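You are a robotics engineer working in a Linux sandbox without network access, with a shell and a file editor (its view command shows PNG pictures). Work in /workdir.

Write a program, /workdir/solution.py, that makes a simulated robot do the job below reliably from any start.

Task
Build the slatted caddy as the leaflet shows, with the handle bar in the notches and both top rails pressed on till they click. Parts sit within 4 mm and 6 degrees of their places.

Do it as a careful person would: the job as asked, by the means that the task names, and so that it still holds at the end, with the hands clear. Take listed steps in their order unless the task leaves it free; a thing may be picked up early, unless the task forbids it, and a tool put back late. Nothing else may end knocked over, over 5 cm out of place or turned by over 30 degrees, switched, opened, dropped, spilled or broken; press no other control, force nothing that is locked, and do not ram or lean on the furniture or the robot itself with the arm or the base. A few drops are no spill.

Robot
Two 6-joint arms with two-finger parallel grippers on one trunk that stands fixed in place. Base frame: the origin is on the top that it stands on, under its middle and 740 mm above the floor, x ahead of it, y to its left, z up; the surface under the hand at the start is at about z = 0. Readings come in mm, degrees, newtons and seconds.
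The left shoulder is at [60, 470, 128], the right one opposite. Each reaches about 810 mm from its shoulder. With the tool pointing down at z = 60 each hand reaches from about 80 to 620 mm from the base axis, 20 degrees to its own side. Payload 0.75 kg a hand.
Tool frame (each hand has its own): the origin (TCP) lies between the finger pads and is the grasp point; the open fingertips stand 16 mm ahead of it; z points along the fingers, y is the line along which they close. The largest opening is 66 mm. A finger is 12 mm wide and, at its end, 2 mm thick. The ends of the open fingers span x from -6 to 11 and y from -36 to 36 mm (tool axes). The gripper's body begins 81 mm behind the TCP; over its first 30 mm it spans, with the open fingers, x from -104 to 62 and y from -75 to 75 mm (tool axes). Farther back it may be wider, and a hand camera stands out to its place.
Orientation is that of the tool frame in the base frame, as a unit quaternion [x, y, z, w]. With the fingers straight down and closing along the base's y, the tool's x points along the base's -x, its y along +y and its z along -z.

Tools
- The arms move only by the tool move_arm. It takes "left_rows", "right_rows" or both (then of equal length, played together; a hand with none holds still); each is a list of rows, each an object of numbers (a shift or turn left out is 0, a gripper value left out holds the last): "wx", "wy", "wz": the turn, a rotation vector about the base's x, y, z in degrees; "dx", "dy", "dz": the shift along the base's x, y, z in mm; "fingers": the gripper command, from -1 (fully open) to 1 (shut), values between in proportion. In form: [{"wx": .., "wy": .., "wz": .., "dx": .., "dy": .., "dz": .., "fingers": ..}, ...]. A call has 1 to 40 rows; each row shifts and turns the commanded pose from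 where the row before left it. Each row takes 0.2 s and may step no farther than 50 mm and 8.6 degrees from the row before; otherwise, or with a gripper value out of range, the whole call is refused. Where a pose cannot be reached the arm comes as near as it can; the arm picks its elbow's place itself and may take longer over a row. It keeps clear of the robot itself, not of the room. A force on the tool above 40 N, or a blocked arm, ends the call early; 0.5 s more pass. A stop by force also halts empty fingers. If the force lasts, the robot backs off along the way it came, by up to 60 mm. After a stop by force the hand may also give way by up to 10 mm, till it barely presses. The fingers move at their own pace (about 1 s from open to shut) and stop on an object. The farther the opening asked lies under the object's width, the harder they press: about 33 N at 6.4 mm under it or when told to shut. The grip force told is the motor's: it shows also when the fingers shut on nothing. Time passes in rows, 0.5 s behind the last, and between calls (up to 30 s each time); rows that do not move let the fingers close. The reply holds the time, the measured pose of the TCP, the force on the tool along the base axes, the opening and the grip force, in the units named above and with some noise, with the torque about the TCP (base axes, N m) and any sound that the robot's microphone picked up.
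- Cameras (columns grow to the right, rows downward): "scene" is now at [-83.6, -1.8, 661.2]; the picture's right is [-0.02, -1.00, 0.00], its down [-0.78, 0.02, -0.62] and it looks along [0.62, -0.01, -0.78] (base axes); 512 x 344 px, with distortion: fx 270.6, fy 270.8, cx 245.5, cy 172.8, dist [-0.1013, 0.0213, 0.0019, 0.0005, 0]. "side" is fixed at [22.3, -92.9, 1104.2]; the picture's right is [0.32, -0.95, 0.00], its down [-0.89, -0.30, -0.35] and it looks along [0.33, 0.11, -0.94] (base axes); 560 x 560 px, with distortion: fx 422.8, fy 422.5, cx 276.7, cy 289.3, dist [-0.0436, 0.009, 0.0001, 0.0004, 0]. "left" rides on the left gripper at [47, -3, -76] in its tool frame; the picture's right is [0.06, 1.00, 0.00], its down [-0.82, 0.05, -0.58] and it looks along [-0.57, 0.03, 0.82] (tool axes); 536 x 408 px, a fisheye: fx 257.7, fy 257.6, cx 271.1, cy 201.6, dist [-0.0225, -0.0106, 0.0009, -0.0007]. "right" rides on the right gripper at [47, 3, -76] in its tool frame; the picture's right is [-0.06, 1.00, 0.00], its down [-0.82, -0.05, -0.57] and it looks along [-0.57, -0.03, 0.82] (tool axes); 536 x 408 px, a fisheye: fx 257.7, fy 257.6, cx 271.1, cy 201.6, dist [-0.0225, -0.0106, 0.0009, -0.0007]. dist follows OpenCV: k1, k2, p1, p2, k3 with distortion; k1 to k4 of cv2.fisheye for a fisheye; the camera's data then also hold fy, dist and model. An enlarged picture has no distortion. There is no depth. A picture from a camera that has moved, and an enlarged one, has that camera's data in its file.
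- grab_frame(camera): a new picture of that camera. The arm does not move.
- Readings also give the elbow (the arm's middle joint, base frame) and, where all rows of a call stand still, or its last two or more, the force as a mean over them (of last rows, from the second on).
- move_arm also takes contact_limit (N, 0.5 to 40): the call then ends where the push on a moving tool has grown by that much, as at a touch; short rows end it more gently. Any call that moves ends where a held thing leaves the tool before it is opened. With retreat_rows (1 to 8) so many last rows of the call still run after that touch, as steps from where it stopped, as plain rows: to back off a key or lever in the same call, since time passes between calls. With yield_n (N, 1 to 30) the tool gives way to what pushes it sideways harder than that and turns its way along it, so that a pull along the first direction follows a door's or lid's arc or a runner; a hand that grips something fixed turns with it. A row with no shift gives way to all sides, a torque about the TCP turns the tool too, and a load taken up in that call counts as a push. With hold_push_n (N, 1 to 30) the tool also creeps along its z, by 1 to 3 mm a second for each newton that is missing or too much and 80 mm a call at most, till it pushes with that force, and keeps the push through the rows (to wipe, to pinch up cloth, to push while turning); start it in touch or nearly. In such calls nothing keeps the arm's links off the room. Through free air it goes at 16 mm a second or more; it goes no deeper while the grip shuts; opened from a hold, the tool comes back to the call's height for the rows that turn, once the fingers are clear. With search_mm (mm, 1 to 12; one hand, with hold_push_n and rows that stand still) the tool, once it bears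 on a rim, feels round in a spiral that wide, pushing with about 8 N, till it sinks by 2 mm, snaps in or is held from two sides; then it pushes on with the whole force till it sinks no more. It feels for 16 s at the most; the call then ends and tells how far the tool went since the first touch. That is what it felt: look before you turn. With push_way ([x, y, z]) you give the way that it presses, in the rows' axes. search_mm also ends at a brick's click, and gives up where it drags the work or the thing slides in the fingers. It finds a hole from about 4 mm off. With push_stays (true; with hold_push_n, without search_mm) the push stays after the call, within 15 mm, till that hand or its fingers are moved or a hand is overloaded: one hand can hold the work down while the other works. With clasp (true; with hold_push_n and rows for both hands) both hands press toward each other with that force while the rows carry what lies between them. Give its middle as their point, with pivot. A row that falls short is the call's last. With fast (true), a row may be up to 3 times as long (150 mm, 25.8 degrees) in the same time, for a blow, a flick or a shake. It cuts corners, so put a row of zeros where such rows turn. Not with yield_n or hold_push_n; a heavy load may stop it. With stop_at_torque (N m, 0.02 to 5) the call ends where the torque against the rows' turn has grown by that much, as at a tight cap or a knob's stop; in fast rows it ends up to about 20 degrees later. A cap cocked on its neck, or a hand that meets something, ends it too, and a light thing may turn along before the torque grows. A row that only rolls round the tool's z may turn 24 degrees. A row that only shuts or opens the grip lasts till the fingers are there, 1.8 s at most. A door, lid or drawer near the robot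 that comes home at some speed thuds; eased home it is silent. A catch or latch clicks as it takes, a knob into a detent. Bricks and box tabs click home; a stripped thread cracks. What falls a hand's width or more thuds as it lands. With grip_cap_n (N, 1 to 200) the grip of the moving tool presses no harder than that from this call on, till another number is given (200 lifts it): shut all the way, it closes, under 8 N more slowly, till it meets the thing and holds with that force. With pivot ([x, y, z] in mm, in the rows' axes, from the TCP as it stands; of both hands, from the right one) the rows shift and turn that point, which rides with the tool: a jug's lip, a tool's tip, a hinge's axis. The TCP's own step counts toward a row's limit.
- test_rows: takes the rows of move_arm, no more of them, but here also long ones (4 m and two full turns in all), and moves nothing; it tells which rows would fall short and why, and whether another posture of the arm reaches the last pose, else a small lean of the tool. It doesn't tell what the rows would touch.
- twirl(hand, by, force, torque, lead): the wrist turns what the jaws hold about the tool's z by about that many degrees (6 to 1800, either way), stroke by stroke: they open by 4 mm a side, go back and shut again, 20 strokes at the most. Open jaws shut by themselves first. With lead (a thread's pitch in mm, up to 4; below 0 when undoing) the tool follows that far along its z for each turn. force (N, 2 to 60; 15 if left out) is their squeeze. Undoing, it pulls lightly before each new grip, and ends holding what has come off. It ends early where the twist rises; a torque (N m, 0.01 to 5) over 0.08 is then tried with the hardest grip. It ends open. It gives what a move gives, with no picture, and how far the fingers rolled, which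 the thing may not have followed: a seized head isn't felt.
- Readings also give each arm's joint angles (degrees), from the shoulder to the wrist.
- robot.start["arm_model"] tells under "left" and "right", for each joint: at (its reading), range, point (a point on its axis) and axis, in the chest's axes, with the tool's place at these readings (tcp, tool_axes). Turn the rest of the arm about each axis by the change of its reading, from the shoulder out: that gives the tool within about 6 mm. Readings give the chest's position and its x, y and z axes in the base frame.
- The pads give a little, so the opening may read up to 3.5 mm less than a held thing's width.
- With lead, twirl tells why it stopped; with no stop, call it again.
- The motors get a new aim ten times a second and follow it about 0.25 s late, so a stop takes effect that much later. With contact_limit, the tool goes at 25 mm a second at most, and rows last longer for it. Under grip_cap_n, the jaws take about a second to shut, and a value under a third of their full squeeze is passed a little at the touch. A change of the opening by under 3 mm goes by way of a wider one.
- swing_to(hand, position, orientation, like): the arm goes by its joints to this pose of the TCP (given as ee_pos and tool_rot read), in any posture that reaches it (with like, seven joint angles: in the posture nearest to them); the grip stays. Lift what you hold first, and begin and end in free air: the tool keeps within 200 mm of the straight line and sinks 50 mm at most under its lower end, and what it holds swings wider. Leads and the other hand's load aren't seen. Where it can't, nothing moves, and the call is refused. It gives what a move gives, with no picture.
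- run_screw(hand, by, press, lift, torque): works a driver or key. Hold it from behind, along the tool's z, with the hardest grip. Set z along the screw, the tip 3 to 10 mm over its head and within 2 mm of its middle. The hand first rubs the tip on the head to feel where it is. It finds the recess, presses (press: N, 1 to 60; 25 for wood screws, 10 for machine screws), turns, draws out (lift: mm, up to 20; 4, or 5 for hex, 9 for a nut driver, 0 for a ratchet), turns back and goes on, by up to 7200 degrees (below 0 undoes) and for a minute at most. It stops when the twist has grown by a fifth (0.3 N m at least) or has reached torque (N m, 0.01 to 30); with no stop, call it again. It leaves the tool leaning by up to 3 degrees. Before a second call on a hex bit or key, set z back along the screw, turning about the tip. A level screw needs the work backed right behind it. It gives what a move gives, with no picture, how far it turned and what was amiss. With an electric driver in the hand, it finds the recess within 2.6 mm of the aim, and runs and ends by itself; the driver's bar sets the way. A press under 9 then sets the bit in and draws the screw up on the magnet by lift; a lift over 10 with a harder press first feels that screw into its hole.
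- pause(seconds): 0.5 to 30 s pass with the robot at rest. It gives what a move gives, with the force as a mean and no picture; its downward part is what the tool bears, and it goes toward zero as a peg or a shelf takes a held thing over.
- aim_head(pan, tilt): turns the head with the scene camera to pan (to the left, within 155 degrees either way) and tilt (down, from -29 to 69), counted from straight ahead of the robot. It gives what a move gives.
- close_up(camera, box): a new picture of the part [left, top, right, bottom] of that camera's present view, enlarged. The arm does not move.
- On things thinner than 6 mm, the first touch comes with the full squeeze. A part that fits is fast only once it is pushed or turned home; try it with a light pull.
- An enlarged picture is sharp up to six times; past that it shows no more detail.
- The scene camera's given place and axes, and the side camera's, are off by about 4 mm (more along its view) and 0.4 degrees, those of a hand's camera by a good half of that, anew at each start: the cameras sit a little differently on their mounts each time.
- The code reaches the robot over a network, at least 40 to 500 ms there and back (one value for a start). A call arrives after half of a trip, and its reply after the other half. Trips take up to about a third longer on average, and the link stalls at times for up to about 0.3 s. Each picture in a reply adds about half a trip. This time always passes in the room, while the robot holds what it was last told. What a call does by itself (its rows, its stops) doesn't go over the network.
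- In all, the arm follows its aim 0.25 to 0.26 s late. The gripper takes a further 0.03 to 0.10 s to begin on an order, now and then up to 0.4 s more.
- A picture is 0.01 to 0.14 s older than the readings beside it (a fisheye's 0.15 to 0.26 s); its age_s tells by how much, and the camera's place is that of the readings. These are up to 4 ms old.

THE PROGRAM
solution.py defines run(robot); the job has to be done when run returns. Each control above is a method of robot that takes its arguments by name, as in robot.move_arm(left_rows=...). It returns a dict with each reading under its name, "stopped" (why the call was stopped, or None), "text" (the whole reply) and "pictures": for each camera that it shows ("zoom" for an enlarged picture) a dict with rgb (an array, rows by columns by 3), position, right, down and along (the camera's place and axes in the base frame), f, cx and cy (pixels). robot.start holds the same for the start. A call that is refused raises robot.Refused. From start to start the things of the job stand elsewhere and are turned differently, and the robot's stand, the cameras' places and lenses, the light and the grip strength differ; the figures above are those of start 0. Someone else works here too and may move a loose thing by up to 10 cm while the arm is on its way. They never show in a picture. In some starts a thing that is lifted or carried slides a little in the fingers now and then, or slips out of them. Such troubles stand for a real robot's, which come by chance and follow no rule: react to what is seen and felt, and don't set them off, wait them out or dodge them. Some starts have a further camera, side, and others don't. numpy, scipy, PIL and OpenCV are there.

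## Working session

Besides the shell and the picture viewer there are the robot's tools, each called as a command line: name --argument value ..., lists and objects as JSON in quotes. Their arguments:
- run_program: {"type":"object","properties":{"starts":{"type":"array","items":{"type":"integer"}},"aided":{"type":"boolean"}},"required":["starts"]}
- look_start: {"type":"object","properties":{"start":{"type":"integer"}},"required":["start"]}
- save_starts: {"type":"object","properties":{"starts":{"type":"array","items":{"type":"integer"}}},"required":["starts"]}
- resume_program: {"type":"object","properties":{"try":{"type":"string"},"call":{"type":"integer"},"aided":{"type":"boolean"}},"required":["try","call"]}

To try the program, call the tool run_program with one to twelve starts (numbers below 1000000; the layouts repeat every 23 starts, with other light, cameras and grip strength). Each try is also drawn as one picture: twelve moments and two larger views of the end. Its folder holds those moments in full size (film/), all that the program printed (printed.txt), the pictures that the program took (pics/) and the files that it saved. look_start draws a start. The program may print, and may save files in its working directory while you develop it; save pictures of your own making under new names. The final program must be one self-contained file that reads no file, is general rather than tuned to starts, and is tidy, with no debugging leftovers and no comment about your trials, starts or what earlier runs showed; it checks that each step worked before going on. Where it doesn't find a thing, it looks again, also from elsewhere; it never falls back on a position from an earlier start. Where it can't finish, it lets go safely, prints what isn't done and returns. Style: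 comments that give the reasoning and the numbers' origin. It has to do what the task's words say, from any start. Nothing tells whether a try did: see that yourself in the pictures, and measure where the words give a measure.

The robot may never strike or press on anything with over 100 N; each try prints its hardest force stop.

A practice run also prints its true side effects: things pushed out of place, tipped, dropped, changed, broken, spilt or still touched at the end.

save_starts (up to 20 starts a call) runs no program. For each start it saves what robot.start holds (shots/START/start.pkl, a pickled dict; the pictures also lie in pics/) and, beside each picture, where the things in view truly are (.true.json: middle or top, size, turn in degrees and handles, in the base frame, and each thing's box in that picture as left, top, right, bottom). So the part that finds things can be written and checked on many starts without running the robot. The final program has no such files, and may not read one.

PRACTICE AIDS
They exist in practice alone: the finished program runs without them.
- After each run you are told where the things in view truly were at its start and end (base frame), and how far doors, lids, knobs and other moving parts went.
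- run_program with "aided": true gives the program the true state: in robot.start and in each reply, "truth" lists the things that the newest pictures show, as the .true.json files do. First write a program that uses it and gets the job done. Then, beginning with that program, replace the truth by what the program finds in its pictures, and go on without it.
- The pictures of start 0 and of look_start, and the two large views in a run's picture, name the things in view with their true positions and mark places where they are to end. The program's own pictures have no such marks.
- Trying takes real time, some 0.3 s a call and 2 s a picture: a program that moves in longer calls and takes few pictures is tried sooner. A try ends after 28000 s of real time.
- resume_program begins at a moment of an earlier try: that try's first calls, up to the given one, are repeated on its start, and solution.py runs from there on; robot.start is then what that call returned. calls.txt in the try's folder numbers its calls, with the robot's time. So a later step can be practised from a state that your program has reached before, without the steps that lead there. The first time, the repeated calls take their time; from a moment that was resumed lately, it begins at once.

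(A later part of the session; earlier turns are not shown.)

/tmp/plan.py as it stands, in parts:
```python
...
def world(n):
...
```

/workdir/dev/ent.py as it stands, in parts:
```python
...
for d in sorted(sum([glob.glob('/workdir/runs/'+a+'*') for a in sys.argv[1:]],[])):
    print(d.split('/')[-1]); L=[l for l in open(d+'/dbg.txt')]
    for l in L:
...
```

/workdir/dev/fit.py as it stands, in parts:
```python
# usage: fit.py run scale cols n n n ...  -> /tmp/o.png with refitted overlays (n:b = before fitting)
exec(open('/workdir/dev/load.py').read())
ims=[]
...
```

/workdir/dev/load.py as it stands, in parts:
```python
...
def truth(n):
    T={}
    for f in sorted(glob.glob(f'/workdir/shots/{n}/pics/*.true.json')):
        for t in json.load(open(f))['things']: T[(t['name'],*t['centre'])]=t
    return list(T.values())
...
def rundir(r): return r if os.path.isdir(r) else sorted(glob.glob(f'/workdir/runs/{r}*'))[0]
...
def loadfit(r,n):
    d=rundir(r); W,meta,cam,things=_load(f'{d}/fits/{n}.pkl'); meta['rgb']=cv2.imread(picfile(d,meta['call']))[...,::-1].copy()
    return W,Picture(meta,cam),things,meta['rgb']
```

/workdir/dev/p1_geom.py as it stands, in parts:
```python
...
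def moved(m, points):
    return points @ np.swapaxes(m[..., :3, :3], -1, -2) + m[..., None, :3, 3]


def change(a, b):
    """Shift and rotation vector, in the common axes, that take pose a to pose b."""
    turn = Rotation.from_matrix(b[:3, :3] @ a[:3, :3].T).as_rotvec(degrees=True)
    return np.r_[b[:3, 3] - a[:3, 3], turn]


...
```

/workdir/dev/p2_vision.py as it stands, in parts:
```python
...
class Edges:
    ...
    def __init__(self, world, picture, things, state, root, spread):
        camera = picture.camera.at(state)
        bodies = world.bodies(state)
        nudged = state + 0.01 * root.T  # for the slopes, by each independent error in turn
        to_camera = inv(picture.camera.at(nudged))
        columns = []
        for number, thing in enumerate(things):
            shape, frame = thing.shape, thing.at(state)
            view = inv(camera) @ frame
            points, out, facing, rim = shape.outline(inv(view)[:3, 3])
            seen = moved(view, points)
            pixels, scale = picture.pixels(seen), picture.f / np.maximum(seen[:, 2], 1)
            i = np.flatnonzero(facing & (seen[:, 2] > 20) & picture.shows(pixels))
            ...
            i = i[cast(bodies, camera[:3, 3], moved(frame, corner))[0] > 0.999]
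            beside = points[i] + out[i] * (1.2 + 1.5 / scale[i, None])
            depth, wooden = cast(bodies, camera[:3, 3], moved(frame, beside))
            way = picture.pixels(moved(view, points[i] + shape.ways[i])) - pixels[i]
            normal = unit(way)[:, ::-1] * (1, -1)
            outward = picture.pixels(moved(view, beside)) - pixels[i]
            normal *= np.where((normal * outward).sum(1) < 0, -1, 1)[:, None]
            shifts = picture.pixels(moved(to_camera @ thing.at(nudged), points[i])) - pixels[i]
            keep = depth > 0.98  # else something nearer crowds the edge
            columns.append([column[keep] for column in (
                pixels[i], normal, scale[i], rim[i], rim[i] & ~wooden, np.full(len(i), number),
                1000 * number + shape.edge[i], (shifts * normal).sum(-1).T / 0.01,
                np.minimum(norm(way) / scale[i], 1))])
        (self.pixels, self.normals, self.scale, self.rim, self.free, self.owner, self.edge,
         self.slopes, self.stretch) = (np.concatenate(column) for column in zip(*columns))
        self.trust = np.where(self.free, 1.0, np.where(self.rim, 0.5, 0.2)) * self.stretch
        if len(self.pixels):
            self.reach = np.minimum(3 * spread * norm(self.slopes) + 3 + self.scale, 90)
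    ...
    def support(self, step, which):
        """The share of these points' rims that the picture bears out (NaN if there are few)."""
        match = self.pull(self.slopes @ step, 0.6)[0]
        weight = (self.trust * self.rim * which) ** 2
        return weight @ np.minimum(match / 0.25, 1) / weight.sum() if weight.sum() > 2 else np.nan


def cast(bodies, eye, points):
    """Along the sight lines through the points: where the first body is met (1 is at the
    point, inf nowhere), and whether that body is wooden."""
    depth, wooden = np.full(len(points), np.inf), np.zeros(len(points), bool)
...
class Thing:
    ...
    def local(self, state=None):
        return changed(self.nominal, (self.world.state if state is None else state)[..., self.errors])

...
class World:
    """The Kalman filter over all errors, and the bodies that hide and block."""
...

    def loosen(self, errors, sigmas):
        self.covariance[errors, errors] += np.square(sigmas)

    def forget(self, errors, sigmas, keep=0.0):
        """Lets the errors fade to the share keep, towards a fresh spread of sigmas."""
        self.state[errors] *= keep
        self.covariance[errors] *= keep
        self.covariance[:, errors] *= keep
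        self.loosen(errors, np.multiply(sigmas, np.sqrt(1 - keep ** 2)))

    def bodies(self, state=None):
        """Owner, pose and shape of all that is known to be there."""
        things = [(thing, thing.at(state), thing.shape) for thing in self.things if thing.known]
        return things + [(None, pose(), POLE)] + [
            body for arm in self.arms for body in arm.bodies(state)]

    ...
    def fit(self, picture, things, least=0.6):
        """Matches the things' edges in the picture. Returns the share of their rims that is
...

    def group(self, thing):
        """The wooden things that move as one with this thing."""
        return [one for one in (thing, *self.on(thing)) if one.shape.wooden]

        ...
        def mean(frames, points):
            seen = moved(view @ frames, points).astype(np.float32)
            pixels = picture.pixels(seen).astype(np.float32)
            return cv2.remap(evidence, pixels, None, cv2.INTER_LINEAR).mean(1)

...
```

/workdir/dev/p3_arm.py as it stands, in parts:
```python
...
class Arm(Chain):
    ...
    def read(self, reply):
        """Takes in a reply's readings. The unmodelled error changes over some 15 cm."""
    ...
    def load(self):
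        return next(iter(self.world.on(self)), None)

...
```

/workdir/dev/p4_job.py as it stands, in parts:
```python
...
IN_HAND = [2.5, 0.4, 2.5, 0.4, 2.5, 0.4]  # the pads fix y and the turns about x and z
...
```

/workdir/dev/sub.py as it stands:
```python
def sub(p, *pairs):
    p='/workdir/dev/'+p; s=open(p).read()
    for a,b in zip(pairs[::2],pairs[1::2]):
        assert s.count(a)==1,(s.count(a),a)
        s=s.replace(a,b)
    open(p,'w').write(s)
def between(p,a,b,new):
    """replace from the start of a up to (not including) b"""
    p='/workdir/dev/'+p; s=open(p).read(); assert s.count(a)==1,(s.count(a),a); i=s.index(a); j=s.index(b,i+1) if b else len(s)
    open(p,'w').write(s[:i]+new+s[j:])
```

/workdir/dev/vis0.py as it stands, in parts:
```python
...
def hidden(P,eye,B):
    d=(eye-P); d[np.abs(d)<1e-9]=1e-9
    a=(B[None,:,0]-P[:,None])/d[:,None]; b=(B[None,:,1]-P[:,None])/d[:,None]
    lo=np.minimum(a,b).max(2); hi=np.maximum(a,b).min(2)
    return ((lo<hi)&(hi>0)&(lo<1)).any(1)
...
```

View /tmp/o.png

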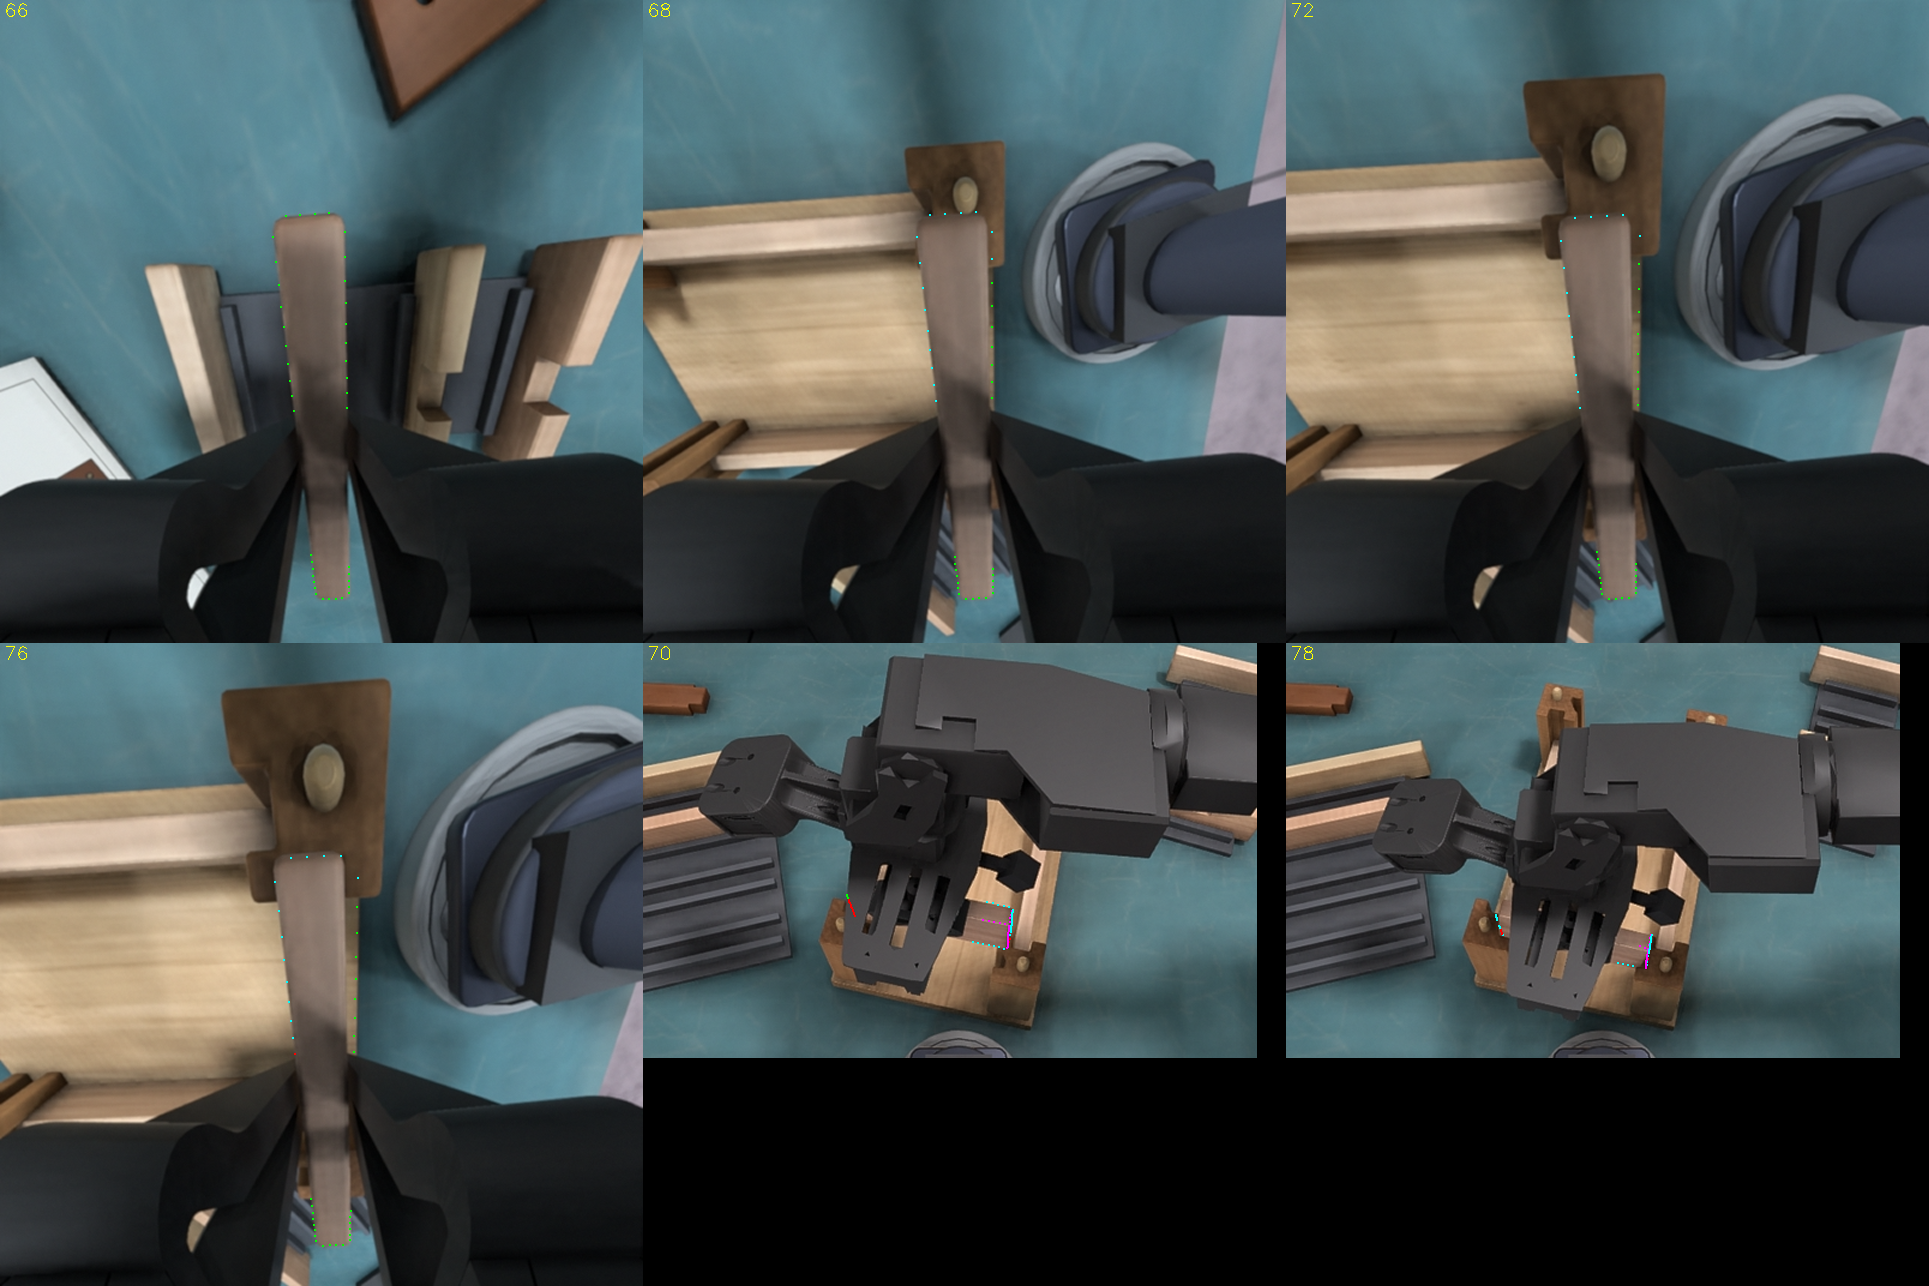

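```bash
cd /workdir; cat > /tmp/e1.py <<'EOF'
exec(open('/workdir/dev/sub.py').read())
sub('p2_vision.py',
'''            keep = depth > 0.98  # else something nearer crowds the edge
''','''            # An edge is left out where something nearer crowds it, or where the rim of other
            # wood runs close behind it: the two would be mixed up.
            behind = [cast(others, camera[:3, 3], moved(frame, points[i] + k * (beside - points[i])))[1]
                      for k in (-1.2, 0, 1.2)]
            keep = (depth > 0.98) & (np.any(behind, 0) == np.all(behind, 0))
''',
'''        bodies = world.bodies(state)
''','''        bodies = world.bodies(state)
        others = [body for body in bodies if body[2].wooden and body[0] not in things]
''',
'''        weight = (self.trust * self.rim * which) ** 2
        return weight @ np.minimum(match / 0.25, 1) / weight.sum() if weight.sum() > 2 else np.nan
''','''        weight = (self.trust * self.rim * which) ** 2
        if weight.sum() < 2:
            return np.nan
        # A short edge tells nearly as much as a long one.
        weight /= np.sqrt(3 + np.bincount(self.edge)[self.edge])
        return weight @ np.minimum(match / 0.25, 1) / weight.sum()
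''',
'''    def loosen(self, errors, sigmas):
        self.covariance[errors, errors] += np.square(sigmas)
''','''    def loosen(self, errors, spread):
        """spread holds a sigma for each error, or a row for each way in which they change."""
        ways = np.diag(spread) if np.ndim(spread) == 1 else spread
        self.covariance[np.ix_(errors, errors)] += ways.T @ ways
''',
'''    def group(self, thing):
''','''    def track(self, thing, pictures, spreads):
        """Fits a thing that may have moved by one of these spreads. A wider one offers more
        false edges, so it has to explain the pictures clearly better. Returns the support,
        which is NaN if the thing is hidden."""
        before, best = (self.state, self.covariance), None
        for spread in spreads:
            self.state, self.covariance = (one.copy() for one in before)
            self.loosen(thing.errors, spread)
            supports = []
            for picture in pictures:
                self.fit(picture, [thing])
                supports += [thing.support] * int(np.isfinite(thing.support))
            support = np.mean(supports) if supports else np.nan
            if best is None or support > best[0] + 0.08:
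                best = support, self.state, self.covariance
            if not best[0] < 0.9:
                break
        support, self.state, self.covariance = best
        return support

    def group(self, thing):
''')
EOF
python /tmp/e1.py
cat > /tmp/t1.py <<'EOF'
# replay held-part tracking on a recorded run: keeps own estimate of the part in hand
exec(open('/workdir/dev/load.py').read())
import re
def swivel(part, s):
    o=part.local()[:3,3]-(0,0,5)
    return np.array([[s[0],0,0,0,0,0],[0,0,s[1],0,0,0],np.r_[np.radians(np.cross(Y,o)),Y]*s[2]])
run=sys.argv[1]; lo,hi=map(int,sys.argv[2:4]); L=[l.split() for l in open(rundir(run)+'/dbg.txt') if '  fit' in l]
F=[(int(l[2][3:]),l[3],' '.join(l[4:-2]),int(l[0][1:])) for l in L]
est=None; lastcall=None
for k,(n,cam,what,call) in enumerate(F):
    if not lo<=n<=hi or cam=='scene' or not what.endswith('x1') or call==lastcall: continue
    W,P,things,rgb=loadfit(run,n); part=things[0]
    if not isinstance(part.parent,Arm): est=None; continue
    lastcall=call
    nxt=[f for f in F[k+1:k+5] if f[1]=='scene' and f[3]==call+1 and f[2].endswith('x1') and 'base' not in f[2]]
    pics=[P]
    if nxt:
        W2,P2,th2,_=loadfit(run,nxt[0][0]); idx=W.things.index(part); W=W2; part=th2[0]; P.camera=part.parent.camera; pics.append(P2)
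    e=part.errors; old=W.state[e].copy()
    if est is None or est[0]!=e[0]: W.forget(e,IN_HAND)
    else:
        W.forget(e,np.zeros(6)); W.state[e]=est[1]; W.covariance[np.ix_(e,e)]=est[2]
    sup=[]; _f=World.fit
    def lf(w,p,t,*a): r=_f(w,p,t,*a); sup.append(round(float(t[0].support),2)); return r
    World.fit=lf
    s=W.track(part,pics,[swivel(part,(.25,.3,.8)),swivel(part,(5,5,8))]); World.fit=_f
    est=e[0],W.state[e].copy(),W.covariance[np.ix_(e,e)].copy()
    print(n,part.kind[:7],'%.2f'%s,sup,'new',W.state[e].round(1),'sd',np.sqrt(np.diag(est[2]))[[0,2,4]].round(1),'old',old[[0,2,4]].round(1))
EOF
python /tmp/t1.py 017_start24 60 260 2>&1 | cut -c1-170
```

```text
66 end sla 1.00 [1.0] new [ 0.3 -0.  -0.2 -0.   0.4  0.1] sd [1.3 1.4 0.7] old [-0. -0. -0.]
68 end sla 0.96 [0.95, 0.97] new [ 0.  -0.1  0.2  0.   0.  -0. ] sd [0.9 1.  0.5] old [ 0.5 -1.4  2.4]
72 end sla 0.94 [0.95, 0.92] new [-0.1 -0.2  0.5  0.1  0.1 -0. ] sd [0.7 0.8 0.6] old [ 0.4 -2.3  4.4]
76 end sla 0.95 [0.9, 1.0] new [-0.3 -0.3  0.5  0.2 -1.1 -0.1] sd [0.6 0.7 0.6] old [ 0.5 -4.4  4.9]
80 end sla 1.00 [1.0, 1.0] new [-0.4 -0.3  0.6  0.2 -1.8 -0.1] sd [0.6 0.7 0.6] old [ 0.7 -4.2  4.4]
84 end sla 0.97 [0.94, 1.0] new [-0.6 -0.3  0.4  0.2 -3.8 -0. ] sd [0.6 0.7 0.6] old [ 0.3 -5.7  3.4]
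88 end sla 0.99 [0.99, 1.0] new [-0.7 -0.4  0.3  0.2 -4.8 -0. ] sd [0.6 0.6 0.6] old [ 0.9 -6.7  4.2]
92 end sla 1.00 [1.0, 1.0] new [-0.8 -0.4  0.2  0.2 -6.2  0. ] sd [0.5 0.6 0.6] old [ 0.8 -7.5  3.6]
96 end sla 1.00 [1.0, 1.0] new [-0.9 -0.4  0.2  0.2 -7.2 -0. ] sd [0.5 0.6 0.6] old [ 0.8 -7.7  3.5]
100 end sla 1.00 [1.0, 1.0] new [-0.9 -0.4  0.2  0.2 -7.5 -0. ] sd [0.5 0.6 0.6] old [ 0.8 -7.8  3.6]
104 end sla 1.00 [1.0, 1.0] new [-0.8 -0.4  0.1  0.2 -7.7 -0. ] sd [0.5 0.6 0.6] old [ 0.6 -7.   2.4]
108 end sla 1.00 [1.0, 1.0] new [-0.8 -0.4  0.1  0.2 -7.6 -0. ] sd [0.5 0.6 0.6] old [ 0.7 -7.4  3. ]
118 end sla 0.96 [1.0, 0.92] new [-0.7 -0.4  0.1  0.3 -7.7 -0. ] sd [0.5 0.6 0.6] old [ 0.5 -6.1  1.1]
122 end sla 0.98 [1.0, 0.95] new [-0.7 -0.4  0.1  0.3 -8.  -0.1] sd [0.5 0.6 0.6] old [ 0.3 -5.8  1.1]
126 end sla 1.00 [1.0, 1.0] new [-0.7 -0.4  0.1  0.3 -8.  -0.1] sd [0.5 0.6 0.6] old [ 0.6 -7.2  2.9]
130 end sla 1.00 [1.0, 1.0] new [-0.7 -0.4  0.1  0.3 -8.2 -0.1] sd [0.5 0.6 0.6] old [ 0.5 -7.   2. ]
134 end sla 1.00 [1.0, 1.0] new [-0.8 -0.4  0.   0.3 -9.4 -0.1] sd [0.5 0.6 0.6] old [ 0.4 -7.4  1.4]
138 end sla 0.95 [0.95, 0.95] new [ -0.8  -0.4   0.    0.3 -10.   -0.1] sd [0.5 0.6 0.6] old [ 0.4 -7.4  1.3]
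142 end sla 0.95 [0.95, 0.95] new [ -0.9  -0.4  -0.1   0.3 -11.4  -0.1] sd [0.5 0.6 0.6] old [ 0.1 -7.2 -0.5]
151 end sla 1.00 [1.0] new [ 0.5 -0.1 -0.7 -0.   0.1 -0.2] sd [1.  1.1 0.7] old [-0.  0.  0.]
153 end sla 0.99 [0.98, 1.0] new [ 0.6 -0.1 -0.7  0.1 -0.  -0.2] sd [0.7 0.8 0.3] old [ 0.6 -0.6 -0.2]
157 end sla 0.97 [0.94, 1.0] new [ 0.7 -0.2 -0.7  0.1  0.  -0.2] sd [0.6 0.7 0.3] old [ 0.6 -0.6 -0.1]
161 end sla 0.97 [0.94, 1.0] new [ 0.7 -0.2 -0.7  0.2  0.1 -0.2] sd [0.5 0.6 0.4] old [ 0.6 -0.6 -0.1]
170 long sl 1.00 [1.0] new [-0.4  0.1 -0.3  0.  -0.4  0.1] sd [0.6 1.7 0.7] old [-0. -0.  0.]
172 long sl 1.00 [1.0, 1.0] new [-0.3  0.1 -0.5 -0.  -0.   0. ] sd [0.4 1.1 0.5] old [-0.5 -0.1 -0.6]
176 long sl 1.00 [1.0, 1.0] new [-0.4  0.  -0.7  0.1 -0.   0. ] sd [0.3 0.9 0.5] old [-0.6 -0.7 -0.6]
180 long sl 1.00 [1.0, 1.0] new [-0.4  0.  -0.5  0.1  0.3  0. ] sd [0.3 0.9 0.5] old [-0.7 -0.8  0. ]
184 long sl 1.00 [1.0, 1.0] new [-0.5  0.1 -0.4  0.   0.3 -0. ] sd [0.3 0.8 0.5] old [-0.7 -0.6 -0. ]
188 long sl 1.00 [1.0, 1.0] new [-0.5  0.1 -0.4  0.1  0.4 -0. ] sd [0.3 0.8 0.5] old [-0.6 -0.2  0.4]
197 long sl 1.00 [1.0] new [-0.5  0.  -0.5  0.3 -0.1 -0.2] sd [0.4 1.4 0.3] old [ 0. -0.  0.]
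199 long sl 0.94 [0.94, nan] new [-0.3  0.1  0.2  0.4  0.2 -0.2] sd [0.3 1.1 0.3] old [-0.3  0.3  0.2]
203 long sl 0.95 [0.95, nan] new [-0.4  0.  -0.   0.4  0.1 -0.2] sd [0.3 0.7 0.3] old [-0.4 -0.1  0.1]
207 long sl 0.90 [0.9, nan] new [-0.6  0.1 -0.3  0.4 -0.9 -0.3] sd [0.3 0.8 0.3] old [-0.6 -0.2 -1.2]
211 long sl 0.92 [0.92, nan] new [-0.6  0.1 -0.3  0.4 -1.1 -0.3] sd [0.3 0.8 0.3] old [-0.5 -0.4 -1.2]
215 long sl 0.90 [0.9, nan] new [-0.6  0.1 -0.5  0.4 -1.8 -0.3] sd [0.3 0.8 0.3] old [-0.5 -0.4 -1.9]
224 notched 0.99 [0.99] new [-0.2 -0.1 -0.1 -0.2  0.7  0.1] sd [0.9 1.  0.5] old [-0. -0. -0.]
226 notched 0.96 [0.93, 1.0] new [-0.  -0.1 -0.2 -0.1  0.6  0.1] sd [0.6 0.7 0.4] old [-0.2  0.1  0.7]
230 notched 0.95 [0.89, 1.0] new [ 0.1 -0.1 -0.3 -0.1  0.5  0. ] sd [0.5 0.6 0.4] old [-0.1 -0.   0.6]
234 notched 0.94 [0.88, 1.0] new [ 0.2 -0.1 -0.3 -0.1  0.7  0. ] sd [0.5 0.6 0.4] old [ 0.  -0.1  0.7]
243 notched 1.00 [1.0] new [ 0.2 -0.1 -0.7 -0.1  0.4 -0. ] sd [0.9 1.1 0.8] old [-0. -0.  0.]
245 notched 0.98 [0.96, 1.0] new [-0.1 -0.1 -0.2  0.  -0.2 -0. ] sd [0.6 0.8 0.5] old [ 0.5 -1.2  0.8]
249 notched 0.98 [0.96, 1.0] new [-0.  -0.1 -0.2  0.  -0.1 -0.1] sd [0.5 0.7 0.5] old [ 2.3 -4.4  3.7]
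254 notched 0.98 [0.97, 1.0] new [-0.1 -0.1 -0.1  0.  -0.1 -0.1] sd [0.5 0.6 0.5] old [ 0.6 -1.3  1. ]
258 notched 0.98 [0.96, 1.0] new [-0.1 -0.1 -0.1  0.  -0.  -0.1] sd [0.5 0.6 0.5] old [ 0.1 -0.6  0.5]
```

```bash
cd /workdir; cat /tmp/plan.py; cat /tmp/a.py; cp /tmp/plan.py dev/plan.py; cp /tmp/a.py dev/findtest.py; cp /tmp/t1.py dev/replay.py; python - <<'EOF'
exec(open('/workdir/dev/load.py').read())
for t in truth(11): print(t['name'], t['centre'], t.get('size'), {k:v for k,v in t.items() if k not in('name','centre','size','box')})
EOF
```

```text
exec(open('/workdir/dev/load.py').read())
class R:
    def test_rows(s,**k): return {'text':'ok'}
def world(n):
    r=R(); r.start=pickle.load(open(f'/workdir/shots/{n}/start.pkl','rb')); b=Builder(r); T=truth(n); rails=[p for p in b.parts if p.kind=='top rail']
    for a in b.arms: a.q=a.goal=PARK.copy()
    for t in T:
        M=on_table(*t['centre'][:2],t['yaw']); z=np.zeros(6)
        if t['name']=='caddy base': b.base.put(None,M,z)
        if t['name']=='leaflet': b.leaflet.put(None,M@about(Z,90)@pose((-96,0,0),27*Y),z)
        if t['name']=='slat holder': b.holders[int(t['size'][0]<100)].put(None,M,z)
        if t['name']=='handle bar': b.parts[-1].put(None,raised(M,8.5),z)
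        if t['name']=='top rail': rails.pop().put(None,raised(M,7.5)@about(Z,90),z)
    return b
if __name__=='__main__':
  for n in map(int,sys.argv[1:]):
    b=world(n); t0=time.time(); s=f'{n} {b.base.at()[:2,3]} {heading(b.base.at()):.0f} awk {b.awkwardness(b.base.at()[None])[0]:.0f}'
    for k in range(3):
        st=b.better_place()
        if st is None: break
        b.base.put(None,changed(b.base.at(),st),np.zeros(6)); s+=f' >{st[[0,1,5]]} {b.awkwardness(b.base.at()[None])[0]:.0f}'
    s+=' %.0fs |'%(time.time()-t0)
    while b.open_seats():
        seat=b.open_seats()[0]; parts=b.spare(seat.kind); w=None
        for p in parts:
            w=b.plan(p)
            if w: break
        if w: arm,grip,seat,place=w; s+=f' {arm.side[0]}{abs(grip[0,3]):.0f}/{abs(np.degrees(np.arcsin(grip[0,2]))):.0f}'
        else: place=seat.place; s+=' XX'
        if parts: p.put(b.base,place,np.zeros(6))
        seat.part=p
    print(s,'%.0fs'%(time.time()-t0),flush=True)
exec(open('/workdir/dev/load.py').read())
class R: pass
def inner(world,thing):
    g=world.group(thing); P=np.vstack([moved(t.local() if t is not thing else pose(), np.r_[t.shape.points-2.5*sum(t.shape.faces),fill(t.shape.boxes[:1],20,4)]) for t in g])
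    return P[np.random.default_rng(0).permutation(len(P))[:160]]
for n in map(int,sys.argv[1:]):
    r=R(); r.start=pickle.load(open(f'shots/{n}/start.pkl','rb')); W=World(); arms=[Arm(r,W,s) for s in('left','right')]
    p=undist(r.start['pictures']['scene']); cam=Thing(W,'camera'); cam.put(None,campose(p),[4,4,4,.4,.4,.4]); P=Picture(p,cam); T=truth(n); out=[]; t0=time.time()
    def err(m,name,dy=0,sh=0):
        c=[(np.array(t['centre'][:2]),t['yaw']+dy) for t in T if t['name']==name]
        if not c: return 'notruth'
        m=m@pose((0,0,0)); pos=m[:2,3]+sh*unit(m[:2,0]); k=np.argmin([norm(a-pos) for a,_ in c]); return '%.0f/%.0f'%(norm(c[k][0]-pos),(heading(m)-c[k][1]+90)%180-90)
    L=W.add('leaflet'); g=next(W.guess_leaflet(P),None)
    if g is not None: L.put(None,g,np.zeros(6)); out.append('L '+err(g,'leaflet',90,96))
    for kind,name,dy in (('base','caddy base',0),('long holder','slat holder',0),('end holder','slat holder',0),('handle bar','handle bar',0),('top rail','top rail',90),('top rail','top rail',90)):
        t=W.add(kind); t.put(None,pose(),np.zeros(6))
        if 'holder' in kind:
            for y in SLOTS: W.add('long slat' if 'long' in kind else 'end slat').put(t,pose((0,y,30.5)),[1.5,.5,.3,1,.2,.3])
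        pts=inner(W,t); grp=W.group(t); t.nominal=None; rest=pose((0,0,-t.shape.hull[0,2])); s=''
        for k,g in zip(range(4),W.guess_wood(P,pts,rest)):
            t.put(None,g,[7,7,.3,.2,.2,3]); sup=W.fit(P,grp,.55); s+='%s>%.2f '%(err(g,name,dy),sup)
            if sup>=.55: s+='='+err(t.at(),name,dy); break
            t.nominal=None
        out.append(kind[:1]+' '+s)
    print(n,' | '.join(out),'%.1fs'%(time.time()-t0))
    if len(sys.argv)<4:
        im=cv2.resize(p['rgb'][...,::-1].copy(),None,fx=2.5,fy=2.5,interpolation=cv2.INTER_CUBIC); V=inv(cam.at())
        for o,f,s in W.bodies():
            for b in s.boxes:
                c=grid(*b.T); Xc=moved(V@f,c)
                if Xc[:,2].min()<30: continue
                uv=((P.pixels(Xc)+.5)*2.5).astype(int)
                for i,j in product(range(8),repeat=2):
                    if i<j and bin(i^j).count('1')==1: cv2.line(im,tuple(uv[i]),tuple(uv[j]),(0,255,0),1)
        cv2.imwrite('/tmp/o.png',im)
caddy base [358.0, -3.0, 59.0] [240.0, 164.0, 119.0] {'yaw': 0.0, 'tilt': 0, 'foot_top_z': [0.0, 119.0]}
long side slat [109.0, 215.0, 31.0] [179.0, 45.0, 12.0] {'yaw': -99.0, 'tilt': 90, 'foot_top_z': [8.0, 53.0]}
plain end slat [373.0, -157.0, 31.0] [104.0, 45.0, 12.0] {'yaw': -91.0, 'tilt': 90, 'foot_top_z': [8.0, 53.0]}
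long side slat [161.0, 207.0, 31.0] [179.0, 45.0, 12.0] {'yaw': -99.0, 'tilt': 90, 'foot_top_z': [8.0, 53.0]}
plain end slat [321.0, -156.0, 31.0] [104.0, 45.0, 12.0] {'yaw': -91.0, 'tilt': 90, 'foot_top_z': [8.0, 53.0]}
long side slat [212.0, 199.0, 31.0] [179.0, 45.0, 12.0] {'yaw': -99.0, 'tilt': 90, 'foot_top_z': [8.0, 53.0]}
notched end slat [269.0, -155.0, 31.0] [104.0, 45.0, 12.0] {'yaw': -91.0, 'tilt': 90, 'foot_top_z': [8.0, 53.0]}
long side slat [263.0, 191.0, 31.0] [179.0, 45.0, 12.0] {'yaw': -99.0, 'tilt': 90, 'foot_top_z': [8.0, 53.0]}
notched end slat [217.0, -155.0, 31.0] [104.0, 45.0, 12.0] {'yaw': -91.0, 'tilt': 90, 'foot_top_z': [8.0, 53.0]}
handle bar [360.0, 323.0, 9.0] [212.0, 28.0, 17.0] {'yaw': 81.0, 'tilt': 0, 'foot_top_z': [0.0, 17.0]}
top rail [379.0, -297.0, 8.0] [40.0, 164.0, 15.0] {'yaw': -97.0, 'tilt': 0, 'foot_top_z': [0.0, 15.0]}
top rail [371.0, -388.0, 8.0] [40.0, 164.0, 15.0] {'yaw': -102.0, 'tilt': 0, 'foot_top_z': [0.0, 15.0]}
slat holder [295.0, -156.0, 10.0] [80.0, 200.0, 20.0] {'yaw': -91.0, 'tilt': 0, 'foot_top_z': [0.0, 20.0]}
slat holder [186.0, 203.0, 10.0] [140.0, 200.0, 20.0] {'yaw': -99.0, 'tilt': 0, 'foot_top_z': [0.0, 20.0]}
leaflet [624.0, 112.0, 133.0] [420.0, 193.0, 265.0] {'yaw': -90.0, 'tilt': 0, 'foot_top_z': [0.0, 265.0]}
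```

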